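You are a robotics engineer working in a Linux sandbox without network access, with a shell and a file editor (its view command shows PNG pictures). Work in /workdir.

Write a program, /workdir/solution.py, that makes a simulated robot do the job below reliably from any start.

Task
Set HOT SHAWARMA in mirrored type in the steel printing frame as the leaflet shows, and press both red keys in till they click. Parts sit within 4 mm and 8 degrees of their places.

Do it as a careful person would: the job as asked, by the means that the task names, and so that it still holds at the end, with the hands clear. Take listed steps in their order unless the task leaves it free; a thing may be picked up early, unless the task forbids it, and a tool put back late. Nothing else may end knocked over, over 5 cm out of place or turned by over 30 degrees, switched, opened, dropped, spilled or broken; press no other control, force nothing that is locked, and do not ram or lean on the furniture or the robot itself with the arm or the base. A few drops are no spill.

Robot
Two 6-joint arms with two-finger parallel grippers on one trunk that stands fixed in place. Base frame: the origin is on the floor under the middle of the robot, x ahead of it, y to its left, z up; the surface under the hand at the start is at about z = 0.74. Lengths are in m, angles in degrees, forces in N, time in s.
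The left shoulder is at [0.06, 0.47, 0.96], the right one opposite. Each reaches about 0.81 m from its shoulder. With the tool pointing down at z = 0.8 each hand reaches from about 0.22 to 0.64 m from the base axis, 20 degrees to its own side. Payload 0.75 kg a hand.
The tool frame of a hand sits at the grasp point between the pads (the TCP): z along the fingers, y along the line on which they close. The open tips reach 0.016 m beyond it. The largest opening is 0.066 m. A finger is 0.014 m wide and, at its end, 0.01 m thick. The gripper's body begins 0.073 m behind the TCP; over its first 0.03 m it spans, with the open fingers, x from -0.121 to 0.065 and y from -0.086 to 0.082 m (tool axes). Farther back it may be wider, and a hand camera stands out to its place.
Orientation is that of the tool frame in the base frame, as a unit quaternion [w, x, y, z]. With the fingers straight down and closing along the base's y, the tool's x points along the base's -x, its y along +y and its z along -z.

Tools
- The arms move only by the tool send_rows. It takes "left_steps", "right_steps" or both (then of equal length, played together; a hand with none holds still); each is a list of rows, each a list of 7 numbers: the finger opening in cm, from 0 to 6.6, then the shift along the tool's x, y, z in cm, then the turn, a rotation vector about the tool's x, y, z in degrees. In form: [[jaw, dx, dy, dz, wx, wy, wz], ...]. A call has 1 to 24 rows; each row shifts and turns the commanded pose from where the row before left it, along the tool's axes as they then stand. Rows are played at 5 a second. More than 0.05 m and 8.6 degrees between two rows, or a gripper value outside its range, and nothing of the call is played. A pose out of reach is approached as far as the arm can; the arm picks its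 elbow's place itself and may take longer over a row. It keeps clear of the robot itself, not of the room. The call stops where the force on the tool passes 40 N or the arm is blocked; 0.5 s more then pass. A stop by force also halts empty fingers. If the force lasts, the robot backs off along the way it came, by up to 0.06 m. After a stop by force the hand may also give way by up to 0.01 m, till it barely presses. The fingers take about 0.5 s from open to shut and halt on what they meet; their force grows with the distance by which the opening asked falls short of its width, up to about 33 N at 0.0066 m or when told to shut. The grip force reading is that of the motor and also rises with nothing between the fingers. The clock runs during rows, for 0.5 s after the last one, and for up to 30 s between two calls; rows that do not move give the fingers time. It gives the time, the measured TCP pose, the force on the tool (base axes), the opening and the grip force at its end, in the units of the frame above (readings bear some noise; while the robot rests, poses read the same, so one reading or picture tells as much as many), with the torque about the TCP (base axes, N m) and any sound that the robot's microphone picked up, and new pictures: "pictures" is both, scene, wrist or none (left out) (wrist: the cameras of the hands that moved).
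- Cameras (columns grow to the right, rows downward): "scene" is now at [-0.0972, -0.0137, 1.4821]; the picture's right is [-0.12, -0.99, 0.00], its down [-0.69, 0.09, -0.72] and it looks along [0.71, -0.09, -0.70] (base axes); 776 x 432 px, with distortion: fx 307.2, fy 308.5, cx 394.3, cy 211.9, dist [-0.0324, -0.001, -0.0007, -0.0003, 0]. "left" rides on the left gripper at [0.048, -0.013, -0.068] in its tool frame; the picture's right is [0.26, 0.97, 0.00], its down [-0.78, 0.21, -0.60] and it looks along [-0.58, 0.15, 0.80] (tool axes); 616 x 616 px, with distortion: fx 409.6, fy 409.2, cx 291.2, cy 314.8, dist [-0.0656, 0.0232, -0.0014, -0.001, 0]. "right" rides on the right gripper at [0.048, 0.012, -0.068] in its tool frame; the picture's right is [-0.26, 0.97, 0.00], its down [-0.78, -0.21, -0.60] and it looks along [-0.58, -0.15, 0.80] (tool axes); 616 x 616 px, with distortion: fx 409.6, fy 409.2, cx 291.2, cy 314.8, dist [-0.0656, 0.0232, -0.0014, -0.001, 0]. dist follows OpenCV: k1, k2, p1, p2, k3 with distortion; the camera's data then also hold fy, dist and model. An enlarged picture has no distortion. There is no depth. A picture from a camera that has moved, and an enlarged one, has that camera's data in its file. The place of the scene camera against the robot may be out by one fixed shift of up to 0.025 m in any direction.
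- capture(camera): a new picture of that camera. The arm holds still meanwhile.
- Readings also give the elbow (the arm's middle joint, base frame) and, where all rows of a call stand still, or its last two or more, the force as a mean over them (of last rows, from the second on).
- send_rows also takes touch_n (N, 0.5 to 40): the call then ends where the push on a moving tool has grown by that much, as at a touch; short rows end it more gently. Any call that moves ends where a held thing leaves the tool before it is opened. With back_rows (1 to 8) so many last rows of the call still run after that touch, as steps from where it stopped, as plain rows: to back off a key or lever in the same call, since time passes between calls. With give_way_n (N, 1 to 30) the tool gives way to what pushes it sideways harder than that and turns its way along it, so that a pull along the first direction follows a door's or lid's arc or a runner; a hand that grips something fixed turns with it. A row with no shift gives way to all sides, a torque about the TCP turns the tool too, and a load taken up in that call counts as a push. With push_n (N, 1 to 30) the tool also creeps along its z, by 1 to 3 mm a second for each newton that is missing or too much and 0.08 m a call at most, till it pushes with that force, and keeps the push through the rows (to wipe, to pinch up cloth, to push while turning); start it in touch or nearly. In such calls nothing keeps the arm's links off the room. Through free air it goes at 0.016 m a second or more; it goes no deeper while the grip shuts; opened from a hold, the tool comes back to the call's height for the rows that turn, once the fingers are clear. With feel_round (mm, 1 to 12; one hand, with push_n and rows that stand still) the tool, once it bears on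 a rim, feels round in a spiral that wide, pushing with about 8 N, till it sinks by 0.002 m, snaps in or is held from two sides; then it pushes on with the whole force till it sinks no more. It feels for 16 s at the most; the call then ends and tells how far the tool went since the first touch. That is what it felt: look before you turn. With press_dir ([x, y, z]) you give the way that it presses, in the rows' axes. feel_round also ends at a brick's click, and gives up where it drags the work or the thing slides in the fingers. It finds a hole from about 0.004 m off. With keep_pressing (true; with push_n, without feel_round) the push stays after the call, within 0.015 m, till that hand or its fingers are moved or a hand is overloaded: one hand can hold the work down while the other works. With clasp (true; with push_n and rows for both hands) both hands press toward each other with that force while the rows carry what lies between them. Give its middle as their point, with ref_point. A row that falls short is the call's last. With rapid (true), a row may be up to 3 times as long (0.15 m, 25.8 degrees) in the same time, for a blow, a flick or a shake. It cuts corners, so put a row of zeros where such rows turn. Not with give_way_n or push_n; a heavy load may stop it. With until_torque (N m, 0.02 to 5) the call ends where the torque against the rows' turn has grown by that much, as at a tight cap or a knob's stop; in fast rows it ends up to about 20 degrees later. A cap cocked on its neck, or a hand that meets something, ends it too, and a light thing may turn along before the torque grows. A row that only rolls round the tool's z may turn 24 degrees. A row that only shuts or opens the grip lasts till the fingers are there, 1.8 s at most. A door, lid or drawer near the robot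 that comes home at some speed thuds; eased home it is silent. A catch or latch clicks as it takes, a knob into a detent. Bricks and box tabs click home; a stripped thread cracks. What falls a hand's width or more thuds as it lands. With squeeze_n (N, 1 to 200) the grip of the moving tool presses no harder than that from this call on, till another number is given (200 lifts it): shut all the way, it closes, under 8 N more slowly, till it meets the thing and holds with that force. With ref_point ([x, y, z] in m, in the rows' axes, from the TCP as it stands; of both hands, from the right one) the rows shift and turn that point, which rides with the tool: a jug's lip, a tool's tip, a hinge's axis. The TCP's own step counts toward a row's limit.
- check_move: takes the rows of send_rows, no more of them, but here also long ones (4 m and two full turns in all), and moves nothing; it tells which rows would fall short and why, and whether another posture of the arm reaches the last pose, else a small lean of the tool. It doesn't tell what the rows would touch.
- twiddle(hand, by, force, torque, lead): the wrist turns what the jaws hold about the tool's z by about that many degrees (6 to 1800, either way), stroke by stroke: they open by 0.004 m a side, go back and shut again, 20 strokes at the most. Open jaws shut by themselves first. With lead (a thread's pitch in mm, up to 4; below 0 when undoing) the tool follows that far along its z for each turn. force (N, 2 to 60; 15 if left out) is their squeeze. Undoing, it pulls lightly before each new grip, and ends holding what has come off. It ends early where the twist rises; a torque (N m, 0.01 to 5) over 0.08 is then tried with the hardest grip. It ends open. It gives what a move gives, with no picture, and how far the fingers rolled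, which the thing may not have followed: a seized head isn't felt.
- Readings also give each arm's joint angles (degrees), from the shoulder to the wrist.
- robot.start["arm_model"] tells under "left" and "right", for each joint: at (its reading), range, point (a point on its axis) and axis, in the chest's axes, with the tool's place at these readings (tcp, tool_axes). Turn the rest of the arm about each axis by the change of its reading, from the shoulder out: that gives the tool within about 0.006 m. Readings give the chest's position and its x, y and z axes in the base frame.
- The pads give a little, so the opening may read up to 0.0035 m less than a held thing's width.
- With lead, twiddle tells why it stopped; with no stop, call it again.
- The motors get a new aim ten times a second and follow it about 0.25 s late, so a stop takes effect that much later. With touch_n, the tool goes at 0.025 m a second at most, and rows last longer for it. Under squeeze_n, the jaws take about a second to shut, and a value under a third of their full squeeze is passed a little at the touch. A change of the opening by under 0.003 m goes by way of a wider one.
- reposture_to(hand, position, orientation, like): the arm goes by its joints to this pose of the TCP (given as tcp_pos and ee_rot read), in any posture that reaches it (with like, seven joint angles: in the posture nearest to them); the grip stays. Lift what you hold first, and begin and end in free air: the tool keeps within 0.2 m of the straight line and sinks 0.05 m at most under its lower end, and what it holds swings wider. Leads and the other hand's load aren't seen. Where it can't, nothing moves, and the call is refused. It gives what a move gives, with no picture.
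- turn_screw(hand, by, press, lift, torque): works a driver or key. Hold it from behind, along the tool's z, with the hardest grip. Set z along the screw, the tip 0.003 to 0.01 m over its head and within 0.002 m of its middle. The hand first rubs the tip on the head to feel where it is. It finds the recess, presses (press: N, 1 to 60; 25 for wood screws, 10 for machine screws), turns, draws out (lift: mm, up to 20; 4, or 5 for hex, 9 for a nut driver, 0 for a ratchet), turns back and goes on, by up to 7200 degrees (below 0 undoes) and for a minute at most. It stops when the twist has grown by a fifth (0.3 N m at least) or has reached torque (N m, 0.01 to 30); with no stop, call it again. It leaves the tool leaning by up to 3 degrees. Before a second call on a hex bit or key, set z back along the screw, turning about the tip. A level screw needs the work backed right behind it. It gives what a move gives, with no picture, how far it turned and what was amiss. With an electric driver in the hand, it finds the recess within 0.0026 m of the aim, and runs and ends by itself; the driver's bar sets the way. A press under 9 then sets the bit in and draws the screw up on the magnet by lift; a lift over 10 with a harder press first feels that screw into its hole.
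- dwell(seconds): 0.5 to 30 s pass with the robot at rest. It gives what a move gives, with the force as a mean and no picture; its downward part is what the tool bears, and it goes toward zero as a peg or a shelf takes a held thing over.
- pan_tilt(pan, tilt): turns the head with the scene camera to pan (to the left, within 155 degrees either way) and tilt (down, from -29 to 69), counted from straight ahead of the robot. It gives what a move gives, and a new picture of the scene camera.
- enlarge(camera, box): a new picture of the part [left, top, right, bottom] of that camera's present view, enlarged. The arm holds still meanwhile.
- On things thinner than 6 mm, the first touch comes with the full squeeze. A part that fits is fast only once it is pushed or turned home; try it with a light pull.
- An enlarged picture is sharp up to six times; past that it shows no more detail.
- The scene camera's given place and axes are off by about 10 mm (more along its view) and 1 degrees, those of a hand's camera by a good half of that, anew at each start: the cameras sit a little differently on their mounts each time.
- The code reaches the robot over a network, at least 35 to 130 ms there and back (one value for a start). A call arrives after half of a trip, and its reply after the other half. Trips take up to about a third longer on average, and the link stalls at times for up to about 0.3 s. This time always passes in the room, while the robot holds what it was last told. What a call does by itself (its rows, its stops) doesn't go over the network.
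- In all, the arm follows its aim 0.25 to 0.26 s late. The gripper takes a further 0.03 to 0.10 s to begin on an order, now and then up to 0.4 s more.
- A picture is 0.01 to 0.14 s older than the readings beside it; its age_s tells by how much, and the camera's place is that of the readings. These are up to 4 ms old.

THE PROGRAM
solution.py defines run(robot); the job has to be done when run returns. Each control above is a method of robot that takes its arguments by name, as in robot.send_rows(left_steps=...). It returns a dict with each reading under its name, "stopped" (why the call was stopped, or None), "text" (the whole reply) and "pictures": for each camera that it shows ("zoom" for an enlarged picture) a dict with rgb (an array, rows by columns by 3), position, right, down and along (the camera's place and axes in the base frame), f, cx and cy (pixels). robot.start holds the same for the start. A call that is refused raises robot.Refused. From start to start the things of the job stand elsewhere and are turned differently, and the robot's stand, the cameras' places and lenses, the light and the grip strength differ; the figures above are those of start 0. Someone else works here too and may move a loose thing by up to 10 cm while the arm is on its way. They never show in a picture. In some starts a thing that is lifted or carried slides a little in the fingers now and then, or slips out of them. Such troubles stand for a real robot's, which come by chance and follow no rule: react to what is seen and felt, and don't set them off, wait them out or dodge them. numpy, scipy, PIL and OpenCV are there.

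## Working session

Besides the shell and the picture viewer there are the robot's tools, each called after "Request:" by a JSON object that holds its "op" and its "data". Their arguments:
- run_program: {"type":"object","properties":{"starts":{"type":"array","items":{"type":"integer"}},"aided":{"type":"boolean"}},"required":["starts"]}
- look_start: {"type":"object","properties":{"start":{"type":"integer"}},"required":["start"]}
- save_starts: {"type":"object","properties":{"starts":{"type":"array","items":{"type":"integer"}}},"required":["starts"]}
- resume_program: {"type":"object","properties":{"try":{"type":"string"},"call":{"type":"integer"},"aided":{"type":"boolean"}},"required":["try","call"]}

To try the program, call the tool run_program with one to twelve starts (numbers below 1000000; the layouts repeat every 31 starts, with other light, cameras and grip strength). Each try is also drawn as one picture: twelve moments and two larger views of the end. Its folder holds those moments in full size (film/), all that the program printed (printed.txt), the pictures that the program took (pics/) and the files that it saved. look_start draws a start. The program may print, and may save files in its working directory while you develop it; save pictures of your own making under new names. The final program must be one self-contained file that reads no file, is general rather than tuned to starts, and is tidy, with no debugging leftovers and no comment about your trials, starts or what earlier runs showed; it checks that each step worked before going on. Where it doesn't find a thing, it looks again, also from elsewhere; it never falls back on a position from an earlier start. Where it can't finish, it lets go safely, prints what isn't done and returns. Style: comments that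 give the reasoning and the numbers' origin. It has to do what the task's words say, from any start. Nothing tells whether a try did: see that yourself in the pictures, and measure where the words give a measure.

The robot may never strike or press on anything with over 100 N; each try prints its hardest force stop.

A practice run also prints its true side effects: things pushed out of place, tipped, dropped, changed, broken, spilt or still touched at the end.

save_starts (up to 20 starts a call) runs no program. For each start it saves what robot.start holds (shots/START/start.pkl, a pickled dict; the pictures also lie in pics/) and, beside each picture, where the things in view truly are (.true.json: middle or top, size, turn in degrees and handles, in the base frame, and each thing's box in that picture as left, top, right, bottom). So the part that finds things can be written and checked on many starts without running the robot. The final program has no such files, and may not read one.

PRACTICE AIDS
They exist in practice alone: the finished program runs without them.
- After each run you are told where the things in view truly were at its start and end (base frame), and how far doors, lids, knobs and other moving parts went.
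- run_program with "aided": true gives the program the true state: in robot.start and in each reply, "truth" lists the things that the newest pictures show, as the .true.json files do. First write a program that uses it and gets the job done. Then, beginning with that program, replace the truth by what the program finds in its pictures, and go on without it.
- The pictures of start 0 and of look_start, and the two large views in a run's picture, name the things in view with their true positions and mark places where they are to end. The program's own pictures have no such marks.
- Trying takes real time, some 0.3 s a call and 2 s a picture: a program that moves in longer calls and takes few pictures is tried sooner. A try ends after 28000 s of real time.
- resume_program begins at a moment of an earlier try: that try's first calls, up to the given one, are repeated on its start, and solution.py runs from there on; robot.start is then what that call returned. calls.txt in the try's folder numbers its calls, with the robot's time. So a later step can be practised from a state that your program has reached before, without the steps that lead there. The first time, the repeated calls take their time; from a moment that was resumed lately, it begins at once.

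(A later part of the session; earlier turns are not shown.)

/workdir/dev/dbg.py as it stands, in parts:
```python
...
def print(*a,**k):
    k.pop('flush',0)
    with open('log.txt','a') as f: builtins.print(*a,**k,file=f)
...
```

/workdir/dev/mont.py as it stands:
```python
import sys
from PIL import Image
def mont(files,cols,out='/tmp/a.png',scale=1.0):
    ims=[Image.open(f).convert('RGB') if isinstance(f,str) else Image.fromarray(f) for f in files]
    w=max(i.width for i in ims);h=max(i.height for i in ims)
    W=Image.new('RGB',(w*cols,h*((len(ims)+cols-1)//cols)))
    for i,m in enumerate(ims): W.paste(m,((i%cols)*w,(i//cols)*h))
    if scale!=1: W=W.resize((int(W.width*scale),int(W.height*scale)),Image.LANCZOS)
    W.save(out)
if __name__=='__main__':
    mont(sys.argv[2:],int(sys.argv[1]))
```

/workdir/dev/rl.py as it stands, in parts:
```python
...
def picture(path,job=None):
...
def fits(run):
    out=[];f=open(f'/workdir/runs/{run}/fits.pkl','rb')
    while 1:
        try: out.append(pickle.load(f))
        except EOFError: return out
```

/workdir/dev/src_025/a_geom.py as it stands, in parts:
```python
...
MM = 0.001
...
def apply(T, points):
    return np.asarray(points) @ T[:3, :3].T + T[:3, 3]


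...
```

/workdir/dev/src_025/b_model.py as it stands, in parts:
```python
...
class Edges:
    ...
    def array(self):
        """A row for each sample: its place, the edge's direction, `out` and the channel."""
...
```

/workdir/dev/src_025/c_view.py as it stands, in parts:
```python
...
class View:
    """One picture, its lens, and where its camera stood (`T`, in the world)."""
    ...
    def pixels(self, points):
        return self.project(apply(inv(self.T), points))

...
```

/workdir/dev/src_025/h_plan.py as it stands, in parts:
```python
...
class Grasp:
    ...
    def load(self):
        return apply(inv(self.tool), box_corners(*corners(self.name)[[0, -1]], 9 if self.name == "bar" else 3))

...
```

Request:
{"op": "run_program", "data": {"starts": [45,46,62,63,64,65,66,67], "aided": true}}

```text
start 45: the program ran to its end; ended at 676 s after 482 calls; force stops 0; side effects: none; picture: runs/026_start45/film.png
truly, at the start (base frame, m): steel printing frame middle [0.304, 0.017, 0.749], turned -92.0 degrees; yellow spacing bar middle [0.316, -0.159, 0.746], turned -3.0 degrees; spit picture block middle [0.499, 0.047, 0.752], turned 99.0 degrees; letter h block middle [0.411, -0.11, 0.752], turned -2.0 degrees; letter o block middle [0.484, -0.111, 0.752], turned -99.0 degrees; letter t block middle [0.362, 0.159, 0.752], turned 52.0 degrees; spit picture block middle [0.456, 0.129, 0.752], turned -9.0 degrees; letter s block middle [0.491, -0.058, 0.752], turned 105.0 degrees; letter h block middle [0.602, -0.099, 0.752], turned -143.0 degrees; letter a block middle [0.599, 0.282, 0.752], turned -133.0 degrees; letter w block middle [0.617, -0.192, 0.752], turned 52.0 degrees; letter a block middle [0.419, -0.006, 0.752],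 turned -100.0 degrees; letter r block middle [0.528, 0.261, 0.752], turned -56.0 degrees; letter m block middle [0.247, 0.274, 0.752], turned -84.0 degrees; letter a block middle [0.616, 0.024, 0.752], turned 73.0 degrees; red locking key middle [0.5, 0.217, 0.75], turned -76.0 degrees
truly, at the end (base frame, m): steel printing frame middle [0.304, 0.017, 0.749], turned -92.0 degrees; yellow spacing bar middle [0.305, 0.017, 0.752], turned -92.0 degrees; spit picture block middle [0.33, 0.062, 0.758], turned -92.0 degrees; letter h block middle [0.327, -0.008, 0.758], turned 88.0 degrees; letter o block middle [0.328, 0.01, 0.758], turned -92.0 degrees; letter t block middle [0.328, 0.027, 0.758], turned -92.0 degrees; spit picture block middle [0.325, -0.045, 0.758], turned 88.0 degrees; letter s block middle [0.278, -0.063, 0.758], turned 88.0 degrees; letter h block middle [0.278, -0.046, 0.758], turned -92.0 degrees; letter a block middle [0.279, -0.027, 0.758], turned -92.0 degrees; letter w block middle [0.28, -0.003, 0.758], turned -92.0 degrees; letter a block middle [0.281, 0.02, 0.758], turned -92.0 degrees; letter r block middle [0.282, 0.039, 0.758], turned -92.0 degrees; letter m block middle [0.282, 0.059, 0.758], turned -92.0 degrees; letter a block middle [0.284, 0.081, 0.758], turned -92.0 degrees; red locking key middle [0.284, 0.1, 0.756], turned -91.0 degrees
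DONE [] []

start 46: the program ran to its end; ended at 733 s after 510 calls; force stops 0; side effects: none; picture: runs/026_start46/film.png
truly, at the start (base frame, m): steel printing frame middle [0.268, -0.059, 0.749], turned -88.0 degrees; yellow spacing bar middle [0.367, -0.207, 0.746], turned 2.0 degrees; spit picture block middle [0.465, -0.269, 0.752], turned -86.0 degrees; letter h block middle [0.427, 0.009, 0.752], turned 86.0 degrees; letter o block middle [0.257, 0.118, 0.752], turned -127.0 degrees; letter t block middle [0.601, -0.255, 0.752], turned 54.0 degrees; spit picture block middle [0.337, 0.117, 0.752], turned -146.0 degrees; letter s block middle [0.596, -0.17, 0.752], turned 8.0 degrees; letter h block middle [0.446, 0.082, 0.752], turned -135.0 degrees; letter a block middle [0.539, -0.013, 0.752], turned 179.0 degrees; letter w block middle [0.451, -0.055, 0.752], turned -47.0 degrees; letter a block middle [0.405, -0.147, 0.752], turned 73.0 degrees; letter r block middle [0.504, 0.047, 0.752], turned 79.0 degrees; letter m block middle [0.598, -0.104, 0.752], turned -131.0 degrees; letter a block middle [0.477, 0.192, 0.752], turned 31.0 degrees; red locking key middle [0.361, -0.09, 0.75], turned 136.0 degrees
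truly, at the end (base frame, m): steel printing frame middle [0.268, -0.06, 0.749], turned -88.0 degrees; yellow spacing bar middle [0.269, -0.06, 0.752], turned 92.0 degrees; spit picture block middle [0.294, -0.12, 0.758], turned 92.0 degrees; letter h block middle [0.248, -0.124, 0.758], turned 92.0 degrees; letter o block middle [0.292, -0.065, 0.758], turned -88.0 degrees; letter t block middle [0.292, -0.048, 0.758], turned -88.0 degrees; spit picture block middle [0.29, -0.013, 0.758], turned -88.0 degrees; letter s block middle [0.248, -0.141, 0.758], turned 92.0 degrees; letter h block middle [0.293, -0.083, 0.758], turned 92.0 degrees; letter a block middle [0.243, 0.002, 0.758], turned -88.0 degrees; letter w block middle [0.246, -0.082, 0.758], turned -88.0 degrees; letter a block middle [0.247, -0.105, 0.758], turned -88.0 degrees; letter r block middle [0.244, -0.04, 0.758], turned -88.0 degrees; letter m block middle [0.244, -0.02, 0.758], turned -88.0 degrees; letter a block middle [0.245, -0.059, 0.758], turned -88.0 degrees; red locking key middle [0.289, 0.023, 0.756], turned -89.0 degrees
DONE [] []

start 62: the program ran to its end; ended at 688 s after 516 calls; force stops 0; side effects: none; picture: runs/026_start62/film.png
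truly, at the start (base frame, m): steel printing frame middle [0.322, -0.143, 0.749], turned -89.0 degrees; yellow spacing bar middle [0.321, -0.339, 0.746], turned -40.0 degrees; spit picture block middle [0.554, -0.226, 0.752], turned 56.0 degrees; letter h block middle [0.538, 0.095, 0.752], turned -126.0 degrees; letter o block middle [0.447, -0.146, 0.752], turned -126.0 degrees; letter t block middle [0.442, -0.28, 0.752], turned -179.0 degrees; spit picture block middle [0.471, 0.011, 0.752], turned -67.0 degrees; letter s block middle [0.592, -0.15, 0.752], turned 66.0 degrees; letter h block middle [0.484, -0.271, 0.752], turned -40.0 degrees; letter a block middle [0.534, 0.013, 0.752], turned -38.0 degrees; letter w block middle [0.512, -0.152, 0.752], turned 170.0 degrees; letter a block middle [0.536, -0.355, 0.752], turned 150.0 degrees; letter r block middle [0.352, 0.122, 0.752], turned -141.0 degrees; letter m block middle [0.359, 0.012, 0.752], turned 150.0 degrees; letter a block middle [0.249, 0.106, 0.752], turned -41.0 degrees; red locking key middle [0.453, 0.074, 0.75], turned -168.0 degrees
truly, at the end (base frame, m): steel printing frame middle [0.323, -0.143, 0.749], turned -89.0 degrees; yellow spacing bar middle [0.323, -0.143, 0.752], turned -89.0 degrees; spit picture block middle [0.347, -0.204, 0.758], turned 91.0 degrees; letter h block middle [0.3, -0.207, 0.758], turned -89.0 degrees; letter o block middle [0.346, -0.149, 0.758], turned -89.0 degrees; letter t block middle [0.346, -0.132, 0.758], turned -89.0 degrees; spit picture block middle [0.346, -0.097, 0.758], turned -89.0 degrees; letter s block middle [0.301, -0.224, 0.758], turned 91.0 degrees; letter h block middle [0.347, -0.167, 0.758], turned 91.0 degrees; letter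 a block middle [0.299, -0.08, 0.758], turned -89.0 degrees; letter w block middle [0.299, -0.165, 0.758], turned -89.0 degrees; letter a block middle [0.3, -0.188, 0.758], turned -89.0 degrees; letter r block middle [0.299, -0.123, 0.758], turned -89.0 degrees; letter m block middle [0.299, -0.102, 0.758], turned -89.0 degrees; letter a block middle [0.3, -0.141, 0.758], turned -89.0 degrees; red locking key middle [0.298, -0.061, 0.756], turned 91.0 degrees
DONE [] []

start 63: the program ran to its end; ended at 804 s after 554 calls; force stops 0; side effects: none; picture: runs/026_start63/film.png
truly, at the start (base frame, m): steel printing frame middle [0.324, -0.026, 0.749], turned -89.0 degrees; yellow spacing bar middle [0.352, -0.187, 0.746], turned 15.0 degrees; spit picture block middle [0.483, 0.144, 0.752], turned 68.0 degrees; letter h block middle [0.562, -0.229, 0.752], turned 47.0 degrees; letter o block middle [0.592, -0.01, 0.752], turned -59.0 degrees; letter t block middle [0.495, -0.166, 0.752], turned -5.0 degrees; spit picture block middle [0.283, 0.162, 0.752], turned -156.0 degrees; letter s block middle [0.424, 0.112, 0.752], turned -2.0 degrees; letter h block middle [0.538, 0.009, 0.752], turned -47.0 degrees; letter a block middle [0.566, 0.131, 0.752], turned -140.0 degrees; letter w block middle [0.414, -0.042, 0.752], turned 176.0 degrees; letter a block middle [0.57, -0.138, 0.752], turned -145.0 degrees; letter r block middle [0.632, 0.176, 0.752], turned -175.0 degrees; letter m block middle [0.475, 0.022, 0.752], turned -89.0 degrees; letter a block middle [0.373, 0.175, 0.752], turned 71.0 degrees; red locking key middle [0.416, 0.044, 0.75], turned -31.0 degrees
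truly, at the end (base frame, m): steel printing frame middle [0.324, -0.026, 0.749], turned -89.0 degrees; yellow spacing bar middle [0.37, -0.178, 0.759], turned -52.0 degrees; spit picture block middle [0.483, 0.144, 0.752], turned 68.0 degrees; letter h block middle [0.562, -0.229, 0.752], turned 47.0 degrees; letter o block middle [0.592, -0.01, 0.752], turned -59.0 degrees; letter t block middle [0.495, -0.166, 0.752], turned -5.0 degrees; spit picture block middle [0.283, 0.162, 0.752], turned -156.0 degrees; letter s block middle [0.424, 0.112, 0.752], turned -2.0 degrees; letter h block middle [0.538, 0.009, 0.752], turned -47.0 degrees; letter a block middle [0.566, 0.131, 0.752], turned -140.0 degrees; letter w block middle [0.414, -0.042, 0.752], turned 176.0 degrees; letter a block middle [0.57, -0.138, 0.752], turned -145.0 degrees; letter r block middle [0.632, 0.176, 0.752], turned -175.0 degrees; letter m block middle [0.475, 0.022, 0.752], turned -89.0 degrees; letter a block middle [0.373, 0.175, 0.752], turned 71.0 degrees; red locking key middle [0.416, 0.044, 0.75], turned -31.0 degrees
FAILED ['setting the bar', 'setting the spit', 'setting the H', 'setting the O', 'setting the T', 'setting the spit', 'setting the S', 'setting the H', 'setting the A', 'setting the W', 'setting the A', 'setting the R', 'setting the M', 'setting the A', 'setting the key', 'setting the key', 'pressing a key', 'pressing a key'] []

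start 64: the program ran to its end; ended at 796 s after 578 calls; force stops 0; side effects: none; picture: runs/026_start64/film.png
truly, at the start (base frame, m): steel printing frame middle [0.306, -0.186, 0.749], turned -84.0 degrees; yellow spacing bar middle [0.4, -0.358, 0.746], turned -156.0 degrees; spit picture block middle [0.42, -0.208, 0.752], turned -122.0 degrees; letter h block middle [0.43, -0.137, 0.752], turned 39.0 degrees; letter o block middle [0.409, -0.033, 0.752], turned -94.0 degrees; letter t block middle [0.553, -0.012, 0.752], turned -87.0 degrees; spit picture block middle [0.593, -0.109, 0.752], turned -69.0 degrees; letter s block middle [0.443, -0.283, 0.752], turned -105.0 degrees; letter h block middle [0.262, 0.081, 0.752], turned 163.0 degrees; letter a block middle [0.527, -0.124, 0.752], turned -21.0 degrees; letter w block middle [0.521, -0.067, 0.752], turned 99.0 degrees; letter a block middle [0.581, -0.177, 0.752], turned -83.0 degrees; letter r block middle [0.563, 0.108, 0.752], turned -30.0 degrees; letter m block middle [0.375, 0.021, 0.752], turned -12.0 degrees; letter a block middle [0.512, 0.033, 0.752], turned 60.0 degrees; red locking key middle [0.455, 0.092, 0.75], turned -175.0 degrees
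truly, at the end (base frame, m): steel printing frame middle [0.306, -0.186, 0.749], turned -84.0 degrees; yellow spacing bar middle [0.306, -0.185, 0.752], turned 96.0 degrees; spit picture block middle [0.336, -0.244, 0.758], turned 96.0 degrees; letter h block middle [0.332, -0.208, 0.758], turned -83.0 degrees; letter o block middle [0.33, -0.189, 0.758], turned 97.0 degrees; letter t block middle [0.328, -0.173, 0.758], turned -83.0 degrees; spit picture block middle [0.324, -0.138, 0.758], turned -84.0 degrees; letter s block middle [0.292, -0.269, 0.758], turned 96.0 degrees; letter h block middle [0.29, -0.252, 0.758], turned -84.0 degrees; letter a block middle [0.287, -0.233, 0.758], turned -84.0 degrees; letter w block middle [0.285, -0.21, 0.758], turned -84.0 degrees; letter a block middle [0.282, -0.187, 0.758], turned -84.0 degrees; letter r block middle [0.28, -0.168, 0.758], turned -84.0 degrees; letter m block middle [0.278, -0.148, 0.758], turned -84.0 degrees; letter a block middle [0.275, -0.126, 0.758], turned -84.0 degrees; red locking key middle [0.273, -0.107, 0.756], turned 96.0 degrees
DONE [] []

start 65: the program ran to its end; ended at 715 s after 528 calls; force stops 0; side effects: none; picture: runs/026_start65/film.png
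truly, at the start (base frame, m): steel printing frame middle [0.294, -0.146, 0.749], turned -87.0 degrees; yellow spacing bar middle [0.358, -0.318, 0.746], turned 1.0 degrees; spit picture block middle [0.608, -0.387, 0.752], turned 68.0 degrees; letter h block middle [0.429, -0.15, 0.752], turned 98.0 degrees; letter o block middle [0.591, 0.078, 0.752], turned 46.0 degrees; letter t block middle [0.38, -0.373, 0.752], turned -122.0 degrees; spit picture block middle [0.457, -0.086, 0.752], turned 38.0 degrees; letter s block middle [0.396, 0.059, 0.752], turned 177.0 degrees; letter h block middle [0.641, 0.14, 0.752], turned -30.0 degrees; letter a block middle [0.328, -0.004, 0.752], turned -99.0 degrees; letter w block middle [0.609, -0.132, 0.752], turned -154.0 degrees; letter a block middle [0.465, -0.26, 0.752], turned -137.0 degrees; letter r block middle [0.444, 0.032, 0.752], turned 94.0 degrees; letter m block middle [0.348, 0.099, 0.752], turned -27.0 degrees; letter a block middle [0.243, 0.098, 0.752], turned 30.0 degrees; red locking key middle [0.385, -0.237, 0.75], turned -3.0 degrees
truly, at the end (base frame, m): steel printing frame middle [0.294, -0.146, 0.749], turned -87.0 degrees; yellow spacing bar middle [0.294, -0.147, 0.752], turned 93.0 degrees; spit picture block middle [0.315, -0.099, 0.758], turned -87.0 degrees; letter h block middle [0.319, -0.17, 0.758], turned -87.0 degrees; letter o block middle [0.317, -0.151, 0.758], turned -87.0 degrees; letter t block middle [0.317, -0.134, 0.758], turned -87.0 degrees; spit picture block middle [0.321, -0.207, 0.758], turned 93.0 degrees; letter s block middle [0.275, -0.229, 0.758], turned -87.0 degrees; letter h block middle [0.274, -0.212, 0.758], turned -87.0 degrees; letter a block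 middle [0.273, -0.193, 0.758], turned -87.0 degrees; letter w block middle [0.272, -0.169, 0.758], turned -87.0 degrees; letter a block middle [0.27, -0.146, 0.758], turned -87.0 degrees; letter r block middle [0.27, -0.127, 0.758], turned -87.0 degrees; letter m block middle [0.268, -0.107, 0.758], turned -87.0 degrees; letter a block middle [0.267, -0.085, 0.758], turned -87.0 degrees; red locking key middle [0.313, -0.064, 0.756], turned 93.0 degrees
DONE [] []

start 66: the program ran to its end; ended at 677 s after 516 calls; force stops 0; side effects: none; picture: runs/026_start66/film.png
truly, at the start (base frame, m): steel printing frame middle [0.302, -0.081, 0.749], turned -106.0 degrees; yellow spacing bar middle [0.324, -0.243, 0.746], turned -10.0 degrees; spit picture block middle [0.598, -0.138, 0.752], turned -46.0 degrees; letter h block middle [0.449, -0.306, 0.752], turned -152.0 degrees; letter o block middle [0.559, 0.15, 0.752], turned -38.0 degrees; letter t block middle [0.412, -0.085, 0.752], turned -13.0 degrees; spit picture block middle [0.429, 0.004, 0.752], turned 64.0 degrees; letter s block middle [0.372, 0.11, 0.752], turned -180.0 degrees; letter h block middle [0.582, -0.287, 0.752], turned 82.0 degrees; letter a block middle [0.5, -0.052, 0.752], turned 172.0 degrees; letter w block middle [0.52, -0.109, 0.752], turned 99.0 degrees; letter a block middle [0.379, -0.339, 0.752], turned 44.0 degrees; letter r block middle [0.516, 0.031, 0.752], turned -98.0 degrees; letter m block middle [0.305, 0.154, 0.752], turned -73.0 degrees; letter a block middle [0.625, 0.088, 0.752], turned -53.0 degrees; red locking key middle [0.415, 0.138, 0.75], turned -165.0 degrees
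truly, at the end (base frame, m): steel printing frame middle [0.302, -0.082, 0.749], turned -106.0 degrees; yellow spacing bar middle [0.302, -0.082, 0.752], turned -106.0 degrees; spit picture block middle [0.338, -0.044, 0.758], turned -106.0 degrees; letter h block middle [0.318, -0.112, 0.758], turned -106.0 degrees; letter o block middle [0.323, -0.094, 0.758], turned -106.0 degrees; letter t block middle [0.328, -0.078, 0.758], turned -106.0 degrees; spit picture block middle [0.308, -0.147, 0.758], turned 74.0 degrees; letter s block middle [0.258, -0.153, 0.758], turned -106.0 degrees; letter h block middle [0.263, -0.137, 0.758], turned -106.0 degrees; letter a block middle [0.28, -0.073, 0.758], turned -106.0 degrees; letter w block middle [0.274, -0.096, 0.758], turned -106.0 degrees; letter a block middle [0.268, -0.119, 0.758], turned -106.0 degrees; letter r block middle [0.285, -0.056, 0.758], turned -106.0 degrees; letter m block middle [0.291, -0.036, 0.758], turned -106.0 degrees; letter a block middle [0.297, -0.015, 0.758], turned -106.0 degrees; red locking key middle [0.347, -0.009, 0.756], turned -106.0 degrees
DONE [] []

start 67: the program ran to its end; ended at 690 s after 519 calls; force stops 0; side effects: none; picture: runs/026_start67/film.png
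truly, at the start (base frame, m): steel printing frame middle [0.324, 0.061, 0.749], turned -90.0 degrees; yellow spacing bar middle [0.343, -0.103, 0.746], turned -4.0 degrees; spit picture block middle [0.578, -0.004, 0.752], turned -146.0 degrees; letter h block middle [0.584, 0.228, 0.752], turned 129.0 degrees; letter o block middle [0.52, 0.207, 0.752], turned 56.0 degrees; letter t block middle [0.417, 0.067, 0.752], turned -61.0 degrees; spit picture block middle [0.299, 0.228, 0.752], turned -80.0 degrees; letter s block middle [0.385, -0.19, 0.752], turned 106.0 degrees; letter h block middle [0.243, -0.176, 0.752], turned 99.0 degrees; letter a block middle [0.565, 0.065, 0.752], turned 101.0 degrees; letter w block middle [0.325, -0.186, 0.752], turned 69.0 degrees; letter a block middle [0.476, -0.135, 0.752], turned -9.0 degrees; letter r block middle [0.524, -0.184, 0.752], turned 179.0 degrees; letter m block middle [0.451, 0.128, 0.752], turned -167.0 degrees; letter a block middle [0.457, 0.311, 0.752], turned -174.0 degrees; red locking key middle [0.472, 0.079, 0.75], turned -98.0 degrees
truly, at the end (base frame, m): steel printing frame middle [0.325, 0.061, 0.749], turned -90.0 degrees; yellow spacing bar middle [0.325, 0.061, 0.752], turned -90.0 degrees; spit picture block middle [0.348, 0.106, 0.758], turned -90.0 degrees; letter h block middle [0.348, 0.036, 0.758], turned -90.0 degrees; letter o block middle [0.348, 0.054, 0.758], turned 90.0 degrees; letter t block middle [0.348, 0.071, 0.758], turned -90.0 degrees; spit picture block middle [0.348, -0.001, 0.758], turned 90.0 degrees; letter s block middle [0.301, -0.02, 0.758], turned -90.0 degrees; letter h block middle [0.301, -0.003, 0.758], turned -90.0 degrees; letter a block middle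 [0.302, 0.124, 0.758], turned -90.0 degrees; letter w block middle [0.301, 0.039, 0.758], turned -90.0 degrees; letter a block middle [0.301, 0.016, 0.758], turned -90.0 degrees; letter r block middle [0.301, 0.081, 0.758], turned -90.0 degrees; letter m block middle [0.301, 0.102, 0.758], turned -90.0 degrees; letter a block middle [0.301, 0.063, 0.758], turned -90.0 degrees; red locking key middle [0.348, 0.142, 0.756], turned -90.0 degrees
DONE [] []
```

```bash
cd /workdir; head -70 runs/026_start63/log.txt | cut -c1-260; for d in runs/026_start*; do echo == $d; grep -E "Trouble|locate|fetch|nudge|vacate|JUDGE" $d/log.txt | cut -c1-160 | head -8; done
```

```text
frame #1 f 0.65/308 [-0.4 -2.7 -1.5 -0.2  0.  -0.4]
survey [346.3 -33.7 740. ] AAAEHHMNORSTWbkkss
frame #2 f 0.67/308 [-1.3 -3.4 -1.9 -0.2  0.1 -0.5]
survey [333.6 -26.8 740. ] AAAEHHMNORSTWbkkss
saved cal call 55
plan bar 0.3 ('right', 0) 0.0 0 0.0 0.0 0.0
pick #3 bar 1.00/75 [ 1.6  2.2 -0.4  0.1 -0.  -0. ]
Trouble: stopped in row 9 (right hand): the held thing left the tool; the commanded pose is now the measured one
TROUBLE [346.3 -99.9 792.4]
after trouble #4
frame #5 f 0.66/308 [-1.3 -3.4 -1.9 -0.2  0.1 -0.5]
survey [333.6 -26.8 740. ] AAAEHHMNORSTWbkkss
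frame #6 f 0.67/308 [ 0.1 -0.2 -1.7 -0.2 -0.  -0. ]
plan bar 0.3 ('right', 0) 0.0 0 0.0 0.0 0.0
pick #7 bar 0.66/61 [ 2.3  4.8  0.3  0.  -0.1  0.1]
grip -5.1
Trouble: the fingers did not close squarely on the bar
TROUBLE [ 362.6 -156.9  759.3]
after trouble #8
frame #9 f 0.64/308 [-1.3 -3.4 -1.9 -0.2  0.1 -0.5]
survey [333.6 -26.8 740. ] AAAEHHMNORSTWbkkss
frame #10 f 0.67/308 [ 0.1 -0.2 -1.6 -0.2 -0.  -0. ]
plan bar 1.3 ('right', 2) 0.0 0 0.0 0.0 0.0
pick #11 bar 0.51/80 [-1.7  2.8  0.3  0.1  0.1  0.1]
Trouble: the bar is not where it was
TROUBLE [ 359.5 -160.2  800.1]
after trouble #12
frame #13 f 0.66/308 [-1.3 -3.5 -1.7 -0.2  0.1 -0.5]
survey [333.5 -26.8 740. ] AAAEHHMNORSTWkkss
locate bar [ 357.9 -159.3  748.9] [-3.5  9.4  0.1] 1831 1664 72
stray #14 True
fetch bar 26.5 (('right', 0, np.float64(-1.0), 0, np.float64(0.0)), 0.0, array([ 370., -164.,  748.]), array([-0., -1.,  0.]))
pick #15 bar 0.97/94 [-0.3  0.7  0.2 -2.8 -0.3 -0.9]
held #16 bar 1.00/23 [-0.8  2.   0.1  0.  -0.1  3.2]
after trouble #17
frame #18 f 0.66/308 [-1.3 -3.4 -1.9 -0.2  0.1 -0.5]
survey [333.6 -26.8 740. ] AAAEHHMNORSTWkkss
locate bar [ 365.1 -170.4  748.4] [ -0.2 -10.    0.3] 1853 1561 129
stray #19 True
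fetch bar 26.5 (('right', 2, np.float64(1.0), 0, np.float64(0.0)), 0.0, array([ 307. , -175.2,  748. ]), array([ 0.5,  0.9, -0. ]))
pick #20 bar 0.97/64 [ 0.9 -0.9 -1.6  1.   0.6 -0.5]
held #21 bar 1.00/23 [ 0.1  0.6 -0.   0.1 -0.2  0.3]
after trouble #22
frame #23 f 0.66/308 [-1.3 -3.3 -2.  -0.2  0.1 -0.5]
survey [333.7 -26.8 740. ] AAAEHHMNORSTWkkss
locate bar [ 306.9 -168.9  748.4] [ 5.1  8.6 -0. ] 1685 1493 87
stray #24 True
fetch bar 26.0 (('right', 2, np.float64(0.0), 0, np.float64(0.0)), 0.0, array([ 424., -170.,  748.]), array([1., 0., 0.]))
pick #25 bar 0.76/80 [ 0.5  0.5  0.1  0.7 -0.3 -0.1]
held #26 bar 1.00/22 [ 0.1  0.8 -0.1 -0.   0.1 -0.6]
after trouble #27
frame #28 f 0.65/308 [-1.3 -3.3 -2.  -0.2  0.1 -0.5]
survey [333.7 -26.8 740. ] AAAEHHMNORSTWbkkss
frame #29 f 0.69/308 [ 0.1 -0.2 -1.7 -0.2 -0.  -0. ]
plan bar 0.3 ('right', 0) 0.0 0 0.0 0.0 0.0
pick #30 bar 0.52/69 [-0.   1.  -0.   0.   0.  -0.1]
Trouble: the bar is not where it was
TROUBLE [ 437.9 -170.6  803.6]
after trouble #31
frame #32 f 0.66/308 [-1.3 -3.3 -2.  -0.2  0.1 -0.5]
survey [333.7 -26.8 740. ] AAAEHHMNORSTWkkss
locate bar [ 433.9 -170.6  746. ] [-10.    0.   -0.1] 1858 1695 6
stray #33 True
fetch bar 26.2 (('right', 2, np.float64(0.0), 0, np.float64(0.0)), 0.0, array([ 313. , -164.8,  748. ]), array([-0.5, -0.9,  0. ]))
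pick #34 bar 0.88/78 [-0.8 -1.2  0.5 -1.2 -0.1  0.4]
held #35 bar 0.91/22 [-0.5  1.3  0.1  0.3  0.5 -3.2]
after trouble #36
frame #37 f 0.67/308 [-1.3 -3.3 -2.  -0.2  0.1 -0.5]
survey [333.6 -26.8 740. ] AAAEHHMNORSTWkkss
locate bar [ 306.5 -170.9  748.4] [-5.  -8.7  0.1] 1640 1464 71
== runs/026_start45
JUDGE ['key [ -2.5 -46.5   0. ] 1', 'key [-2.5  0.7  0. ] 1']
== runs/026_start46
JUDGE ['key [-2.4  0.3  0. ] -1', 'key [-2.4 47.5  0. ] -1']
== runs/026_start62
Trouble: the fingers do not get down beside the H
Trouble: the fingers do not get down beside the A
JUDGE ['key [ -2.6 -47.2  -0. ] 0', 'key [-2.6  0.  -0. ] 0']
== runs/026_start63
Trouble: stopped in row 9 (right hand): the held thing left the tool; the commanded pose is now the measured one
Trouble: the fingers did not close squarely on the bar
Trouble: the bar is not where it was
locate bar [ 357.9 -159.3  748.9] [-3.5  9.4  0.1] 1831 1664 72
fetch bar 26.5 (('right', 0, np.float64(-1.0), 0, np.float64(0.0)), 0.0, array([ 370., -164.,  748.]), array([-0., -1.,  0.]))
locate bar [ 365.1 -170.4  748.4] [ -0.2 -10.    0.3] 1853 1561 129
fetch bar 26.5 (('right', 2, np.float64(1.0), 0, np.float64(0.0)), 0.0, array([ 307. , -175.2,  748. ]), array([ 0.5,  0.9, -0. ]))
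locate bar [ 306.9 -168.9  748.4] [ 5.1  8.6 -0. ] 1685 1493 87
== runs/026_start64
Trouble: the fingers do not get down beside the T
Trouble: the fingers do not get down beside the H
Trouble: stopped in row 3 (right hand): the held thing left the tool; the commanded pose is now the measured one
Trouble: the fingers do not get down beside the A
JUDGE ['key [ -2.2 -48.2   0. ] 0', 'key [-2.2 -1.   0. ] 0']
== runs/026_start65
Trouble: stopped in row 2 (right hand): the held thing left the tool; the commanded pose is now the measured one
Trouble: the A is not where it was
Trouble: the fingers do not get down beside the key
JUDGE ['key [-1.1 46.9  0. ] 0']
== runs/026_start66
Trouble: the S is not where it was
Trouble: the fingers do not get down beside the R
JUDGE ['key [-2.8 -0.5 -0. ] 0', 'key [-2.8 46.7 -0. ] 0']
== runs/026_start67
Trouble: the fingers do not get down beside the H
JUDGE ['key [-1.2 46.6  0. ] 0']
```

View /workdir/runs/026_start63/film.png

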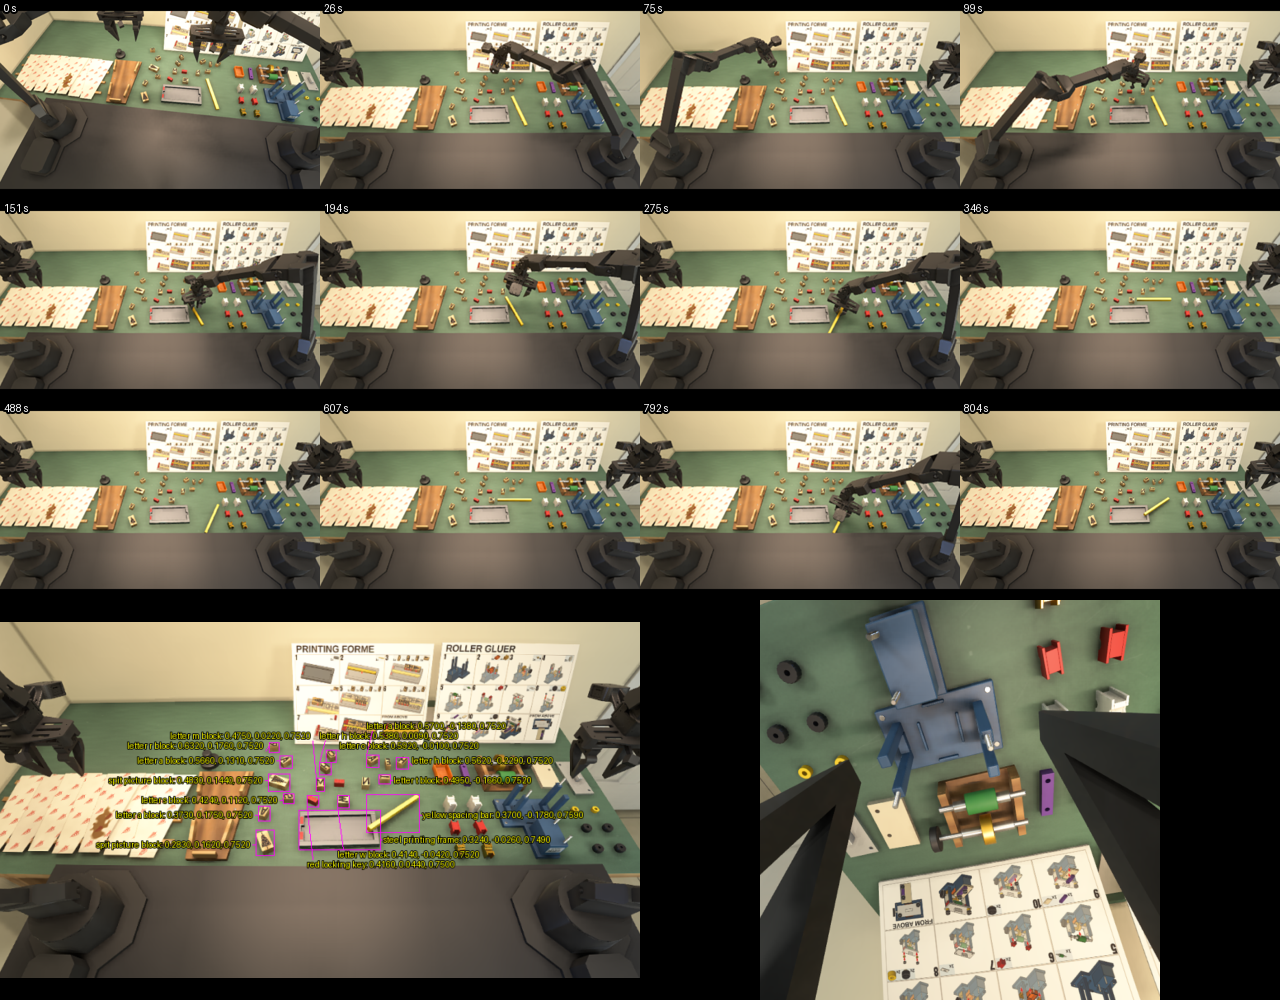

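```bash
cd /workdir; tail -12 runs/026_start63/log.txt | cut -c1-220; for d in runs/026_start6[24567]; do echo == $d; grep -B4 -A1 -E "Trouble" $d/log.txt | cut -c1-220; done
```

```text
frame #85 f 0.66/308 [-1.3 -3.3 -2.  -0.2  0.1 -0.5]
survey [333.7 -26.8 740. ] AAAEHHMNORSTWkkss
locate bar [ 310.6 -190.9  748. ] [-5.1 -8.6 -0.1] 1752 1593 74
stray #86 True
fetch bar 26.0 (('right', 0, np.float64(0.0), 0, np.float64(0.0)), 0.0, array([ 424., -170.,  748.]), array([ 1., -0., -0.]))
pick #87 bar 0.92/79 [-0.5 -0.4  1.1  1.   0.7  0.2]
Trouble: stopped in row 9 (right hand): the held thing left the tool; the commanded pose is now the measured one
TROUBLE [ 432.5 -168.9  797.8]
after trouble #88
saved end call 553
time 1244.1917593479156
JUDGE ['bar [152.8  43.3   7. ] 37', 'spit [250.4  61.3  -6. ] 113', 'H [-56.5 191.   -6. ] 42', 'O [-18.  244.6  -6. ] 30', 'T [153.3 144.9  -6. ] 84', 'spit [-143.4  -61.3   -6. ] -67', 'S [-217.4  126.    -6. ] 87', '
== runs/026_start62
held #25 H 0.86/107 [ 0.2  2.5  1.4 -0.5  0.2  0.3]
plan H 0.6 ('right', 2) 1.0 0 -5.0 0.0 0.1
pick #26 H 0.99/183 [-0.1  1.9 -0.4  0.  -0.1 -0.4]
miss [-0.5 -4.  -2.5] [0.5 1.2 0.3] [ 65.4  55.   58.4   4.6  62.3 124.6]
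Trouble: the fingers do not get down beside the H
TROUBLE [289.   44.5 765.2]
--
placed #38 W 0.94/104 [-0.8 -0.3  0.5  0.  -0.1 -0.6]
plan A 4.3 ('right', 2) 1.0 0 15.0 0.0 1.1
pick #39 A 0.98/182 [-1.  -0.6  0.3 -0.   0.1  0.4]
miss [0.3 2.8 5.8] [-1.9 -5.3  0.9] [ 67.4  64.   39.7  15.4  69.6 -73.9]
Trouble: the fingers do not get down beside the A
TROUBLE [253.5 104.3 774.8]
== runs/026_start64
held #16 T 0.97/70 [-0.3 -0.4  0.7  2.2  1.9 -0.2]
plan T 0.4 ('right', 2) 1.0 0 0.0 0.0 0.0
pick #17 T 0.92/158 [-0.6  1.6 -0.3  0.   0.  -0.6]
miss [0.9 1.  3.2] [-1.3 -0.9 -1.1] [  46.7   55.5   56.1   -1.4   66.5 -128.6]
Trouble: the fingers do not get down beside the T
TROUBLE [448.4 -67.4 770.5]
--
placed #31 S 0.90/72 [ 0.3  0.1  1.1 -0.  -0.9 -0.2]
plan H 2.9 ('right', 0) 1.0 0 5.0 0.0 0.1
pick #32 H 0.88/196 [ 0.1  0.3  0.9 -0.  -0.  -0. ]
miss [1.3 1.5 3.3] [-0.9  0.1 -1.6] [ 69.3  64.6  37.6   3.6  76.4 -90.5]
Trouble: the fingers do not get down beside the H
TROUBLE [257.5  83.  772.3]
--
frame #52 f 0.70/250 [ 0.3 -0.  -0.2 -0.  -0.1  0.1]
placed #52 R 0.85/82 [ 0.2  0.1  0.9 -0.  -1.3 -0.3]
plan M 1.2 ('right', 2) 0.0 0 -5.0 0.0 0.1
pick #53 M 0.96/234 [ 0.3  0.1  0.7  0.  -0.   0.3]
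Trouble: stopped in row 3 (right hand): the held thing left the tool; the commanded pose is now the measured one
TROUBLE [370.7  19.1 813.9]
--
placed #58 M 0.89/106 [-0.8  0.   0.6 -0.2 -0.4 -0.8]
plan A 10.0 ('left', 3) 0.0 0 20.0 0.0 [350. -10.]
pick #59 A 0.98/175 [ 0.5 -0.2 -0.4  0.   0.  -0.5]
miss [-0.2  3.1 -3.7] [-0.2  1.3  0.1] [46.6 56.4 58.  -8.9 45.4 21.9]
Trouble: the fingers do not get down beside the A
TROUBLE [503.4  39.1 764.8]
== runs/026_start65
survey [ 297.8 -158.3  740. ] AAAEHHMNORSTWbkkss
saved cal call 55
plan bar 0.3 ('right', 0) 0.0 0 0.0 0.0 0.0
pick #3 bar 1.00/73 [-2.8  0.3  0.1  0.1  0.1  0.2]
Trouble: stopped in row 2 (right hand): the held thing left the tool; the commanded pose is now the measured one
TROUBLE [ 357.3 -328.4  793.6]
--
frame #49 f 0.41/157 [-1.   0.1  0.7 -0.2 -0.3  0.1]
placed #49 M 0.92/106 [-0.6  0.5  1.3 -0.2 -0.8 -0.4]
plan A 4.8 ('right', 2) 0.0 0 0.0 0.0 0.0
pick #50 A 0.00/182 [-0.  0.  0.  0. -0.  0.]
Trouble: the A is not where it was
TROUBLE [249.4  88.1 806. ]
--
placed #61 A 0.97/75 [-1.3  0.1 -0.1  0.1  0.4  0.1]
plan key 1.5 ('right', 0) 1.0 0 -5.0 0.0 0.1
pick #62 key 0.92/76 [1.2 0.3 0.7 0.  0.1 0.5]
miss [-0.9 -3.2 -0.5] [ 1.   0.5 -2.4] [  52.5   58.8   50.9   -5.2   68.3 -119.1]
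Trouble: the fingers do not get down beside the key
TROUBLE [431.2 -38.4 767.3]
== runs/026_start66
frame #22 f 0.72/173 [ 0.4  0.  -1.1  0.2  0.1  0. ]
placed #22 spit 0.95/190 [-2.1 -0.5  0.1  0.   0.4  0.5]
plan S 10.7 ('left', 0) 0.0 0 0.0 0.0 [330.  50.]
pick #23 S 0.00/175 [ 0.  0.  0. -0.  0. -0.]
Trouble: the S is not where it was
TROUBLE [368.  115.2 806.7]
--
plan R 7.7 ('left', 0) -1.0 0 20.0 0.0 2.0
pick #44 R 0.87/187 [ 0.1 -0.2  0.  -0.  -0.  -0.4]
down [ 2.6 -1.7  3.3]
miss [-3.1  1.2 -5.1] [-4.8  4.2  0.9] [ 38.4  69.5  31.8  16.9  70.9 -66.5]
Trouble: the fingers do not get down beside the R
TROUBLE [513.8  41.2 763.8]
== runs/026_start67
placed #10 spit 0.95/190 [ 0.3 -0.   1.1 -0.1  0.3 -0.3]
plan H 0.3 ('left', 2) -1.0 0 5.0 0.0 0.1
pick #11 H 0.84/185 [-0.1 -0.8  0.2  0.  -0.   0.6]
miss [-3.2  0.6 -2.1] [ 4.5 -1.1 -1.5] [ 23.5  55.7  56.8   3.8  63.7 -28.7]
Trouble: the fingers do not get down beside the H
TROUBLE [581.8 234.  766.2]
```

```bash
cd /workdir; cat dev/rl.py dev/lib.py dev/x11.py; grep -c "left the tool" runs/026_start63/log.txt; grep -c "^pick" runs/026_start63/log.txt; ls runs | tr '\n' ' '; ls runs/026_start63/pics | head -5; sed -n 54,75p runs/026_start63/calls.txt | cut -c1-150
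```

```text
from lib import *
class Dummy: pass
def load011(s):
    V,TH,A,model=pickle.load(open(f'/workdir/runs/011_start{s}/log.pkl','rb'))
    things=[Thing(n,T) for n,T in TH]
    arms={}
    for side,(e,seat) in zip(('right','left'),A):
        a=Arm.__new__(Arm);a.side=side;a.chain=Chain(model[side],shift(0,0,.96));a.errors=e.copy();a.seat=seat;arms[side]=a
    h=Head.__new__(Head);h.errors=np.zeros(6);arms['head']=h
    views=[]
    for o,rgb,T,given,f,c,dist,hid,q,S in V:
        v=View(dict(rgb=rgb,f=f[0],fy=f[1],cx=c[0],cy=c[1],dist=dist,right=given[:3,0],down=given[:3,1],along=given[:3,2],position=given[:3,3]))
        v.T=T;v.hidden=hid;v.q=q;v.owner=arms[o];v.sightings={}
        for k,(free,w,m,sh) in S.items():
            F=Dummy();F.free=F.T=free;F.weight=w;F.misfit=m;F.share=sh;v.sightings[None if k is None else things[k]]=F
        views.append(v)
    return views,things,arms
U=np.r_[[MM]*3,[DEG]*3]
import base64,os
from PIL import Image
exec(open('/workdir/dev/dbg.py').read().replace('precision=1','precision=2'));print=builtins.print
def state(path): return restore(None,base64.b64encode(open(path,'rb').read()))
def picture(path,job=None):
    d=json.load(open(path.replace('.png','.json')));d['rgb']=np.array(Image.open(path).convert('RGB'))
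    v=View(d)
    if job:
        side=path.split('_')[-1][:-4]
        if side in('right','left'):
            a=job.arms[side=='left'];v.owner=a;T=v.given@inv(a.seat);v.q=a.chain.inverse(T);v.T=a.camera(v)
        else: v.owner=job.head;v.T=job.head.camera(v)
    return v
def dots(im,view,name,seen,k=1,col=(0,255,255)):
    E=part_edges(name,inv(seen)[:3,3]);Q=apply(seen,E[:,:3]);u=view.project(Q[Q[:,2]>.015])
    for x in u[view.inside(u)]: cv2.circle(im,(int(round((x[0]+.5)*k-.5)),int(round((x[1]+.5)*k-.5))),1,col,-1)
    return im
def fits(run):
    out=[];f=open(f'/workdir/runs/{run}/fits.pkl','rb')
    while 1:
        try: out.append(pickle.load(f))
        except EOFError: return out
import glob,pickle,json,sys
exec(''.join(open(f).read() for f in sorted(glob.glob('/workdir/src/*.py'))),globals())
np.set_printoptions(suppress=True,linewidth=200,precision=3)
from mont import mont
def tname(n):
    if n.startswith('letter'): return n.split()[1].upper()
    return {'steel printing frame':'frame','yellow spacing bar':'bar','spit picture block':'spit','red locking key':'key'}.get(n)
def tpose(t): return shift(t['centre'][0],t['centre'][1],TABLE)@spin(z=t['yaw']*DEG)
def truth(s):
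    return [(tname(t['name']),tpose(t)) for t in json.load(open(f'/workdir/shots/{s%31}/pics/000_scene.true.json'))['things']]
def draw(im,view,name,T,col=(0,0,255),r=0):
    E=part_edges(name,inv(T)[:3,3]);Q=apply(T,E[:,:3]);u=view.project(Q[Q[:,2]>.015])
    for x in u[view.inside(u)]: cv2.circle(im,(int(round(x[0])),int(round(x[1]))),r,col,-1)
    return im
def run(robot):
    robot=calls(robot);job=restore(robot,BLOB);t=time.time()
    for a in job.arms: a.note(robot.dwell(seconds=0.5))
    job.survey();dropping(job,1,range(6))
    u=job.undone;job.undone=lambda:u()[:-13] 
    job.work();job.finish();builtins.print('FAILED' if job.undone() else 'DONE',job.undone());save(job,'end')
    print('time',time.time()-t)
2
19
002_start1 003_start0 004_start0 005_start0 006_start0 007_start1 007_start11 007_start13 007_start9 008_start1 008_start9 009_start9 010_start1 010_start11 010_start9 011_start0 011_start12 011_start5 012_start0 013_start0 014_start0 015_start0 016_start0 017_start0 017_start1 017_start12 017_start5 018_start1 018_start10 018_start11 018_start13 018_start14 018_start2 018_start5 018_start6 019_start1 020_start1 021_start10 021_start11 021_start14 021_start15 021_start5 021_start6 022_start31 022_start32 022_start33 022_start34 022_start35 022_start37 022_start38 022_start39 022_start40 022_start42 022_start43 022_start44 023_start44 024_start33 025_start31 025_start32 025_start34 025_start37 025_start39 025_start40 026_start45 026_start46 026_start62 026_start63 026_start64 026_start65 026_start66 026_start67 000_left.json
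000_left.png
000_right.json
000_right.png
000_scene.json
54 120.6 s enlarge
55 121.7 s enlarge
56 128.2 s send_rows
57 128.2 s capture
58 129.2 s send_rows
59 130.4 s send_rows
60 131.2 s send_rows
61 132.2 s send_rows
62 133.3 s send_rows
63 135.7 s send_rows
64 136.7 s send_rows
65 137.4 s send_rows
66 137.5 s capture
67 138.5 s send_rows
68 141.7 s send_rows
69 141.7 s enlarge
70 142.3 s enlarge
71 142.5 s enlarge
72 142.9 s enlarge
73 144.5 s enlarge
74 145.5 s enlarge
75 147.2 s enlarge
```

```bash
cd /workdir/dev; cat > keys.py <<'E'
from rl import *
def views_of(run,tags,names):
    idx=[(f,np.array(json.load(open(f))['position'])) for f in sorted(glob.glob(f'/workdir/runs/{run}/pics/*_[lr]*.json')) if 'true' not in f]
    for tag,name,T,T0,share,vT,given,hid,n in fits(run):
        if tag in tags and name in names:
            f=min(idx,key=lambda x:np.linalg.norm(x[1]-given[:3,3]))[0]
            v=picture(f.replace('.json','.png'));v.T=vT;v.hidden=np.unpackbits(hid)[:v.hidden.size].reshape(v.hidden.shape)
            yield v,T,share,n
if __name__=='__main__':
    out=[]
    for run in sorted(os.listdir('/workdir/runs')):
        if run[:3] in('022','025','026','021') and os.path.exists(f'/workdir/runs/{run}/fits.pkl'):
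            for v,T,share,n in views_of(run,('pick',),('key',)):
                out.append((run,n,share,T,dict(rgb=v.rgb,f=v.f[0],fy=v.f[1],cx=v.centre[0],cy=v.centre[1],dist=v.dist,right=v.T[:3,0],down=v.T[:3,1],along=v.T[:3,2],position=v.T[:3,3]),v.hidden))
    pickle.dump(out,open('/tmp/keys.pkl','wb'));print(len(out))
E
python3 keys.py; cat > t41.py <<'E'
from rl import *
D=pickle.load(open('/tmp/keys.pkl','rb'));ims=[]
for run,n,share,T,d,hid in D:
    v=View(d);x,y=np.meshgrid(np.arange(-9,9,.2)*MM,np.arange(-17,17,.2)*MM)
    p=np.float32(v.pixels(apply(T,np.stack([x,y,0*x+20*MM],-1))))
    im=cv2.remap(v.rgb,p[...,0],p[...,1],cv2.INTER_LINEAR);im=np.uint8(np.clip(im*(170/np.median(im[40:130,25:65,0])),0,255))
    cv2.putText(im,run[-2:]+':%d'%n,(2,10),0,.35,(255,255,255));ims.append(im)
while len(ims)%16: ims.append(0*im)
cv2.imwrite('/tmp/a.png',np.vstack([np.hstack(ims[i:i+16]) for i in range(0,len(ims),16)])[...,::-1])
E
python3 t41.py
```

```text
Traceback (most recent call last):
  File "/workdir/dev/keys.py", line 13, in <module>
    for v,T,share,n in views_of(run,('pick',),('key',)):
                       ~~~~~~~~^^^^^^^^^^^^^^^^^^^^^^^^
  File "/workdir/dev/keys.py", line 6, in views_of
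    f=min(idx,key=lambda x:np.linalg.norm(x[1]-given[:3,3]))[0]
      ~~~^^^^^^^^^^^^^^^^^^^^^^^^^^^^^^^^^^^^^^^^^^^^^^^^^^^
ValueError: min() iterable argument is empty
Traceback (most recent call last):
  File "/workdir/dev/t41.py", line 2, in <module>
    D=pickle.load(open('/tmp/keys.pkl','rb'));ims=[]
                  ~~~~^^^^^^^^^^^^^^^^^^^^^^
FileNotFoundError: [Errno 2] No such file or directory: '/tmp/keys.pkl'
```

View /tmp/a.png

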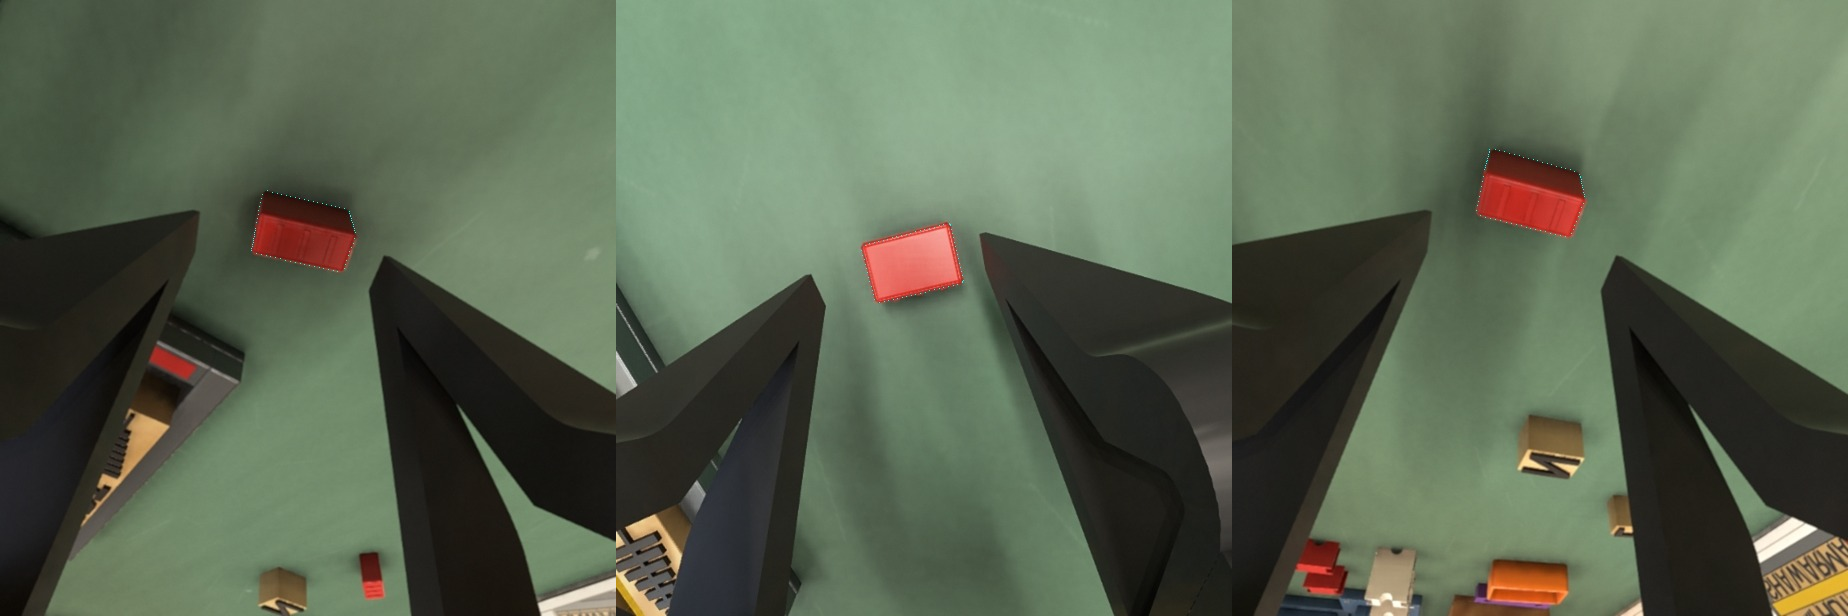

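```bash
cd /workdir/dev; for d in ../runs/02[1256]*; do echo -n "$d:$(ls $d/pics 2>/dev/null | wc -l) "; done; du -sh ../runs; df -h /workdir | tail -1; sed -i 's/    for tag,name,T,T0,share,vT,given,hid,n in fits(run):/    for tag,name,T,T0,share,vT,given,hid,n in fits(run) if idx else ():/; s/            v=picture(f.replace/            if np.linalg.norm(np.array(json.load(open(f))["position"])-given[:3,3])>1e-3: continue\n            v=picture(f.replace/' keys.py; python3 keys.py && python3 t41.py
```

```text
../runs/021_start10:0 ../runs/021_start11:0 ../runs/021_start14:0 ../runs/021_start15:0 ../runs/021_start5:0 ../runs/021_start6:0 ../runs/022_start31:52 ../runs/022_start32:52 ../runs/022_start33:198 ../runs/022_start34:64 ../runs/022_start35:176 ../runs/022_start37:50 ../runs/022_start38:176 ../runs/022_start39:50 ../runs/022_start40:58 ../runs/022_start42:56 ../runs/022_start43:212 ../runs/022_start44:456 ../runs/025_start31:314 ../runs/025_start32:510 ../runs/025_start34:480 ../runs/025_start37:320 ../runs/025_start39:436 ../runs/025_start40:390 ../runs/026_start45:180 ../runs/026_start46:186 ../runs/026_start62:214 ../runs/026_start63:538 ../runs/026_start64:256 ../runs/026_start65:234 ../runs/026_start66:218 ../runs/026_start67:200 2.1G	../runs
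/dev/vda        252G  3.6G   78G   5% /
49
```

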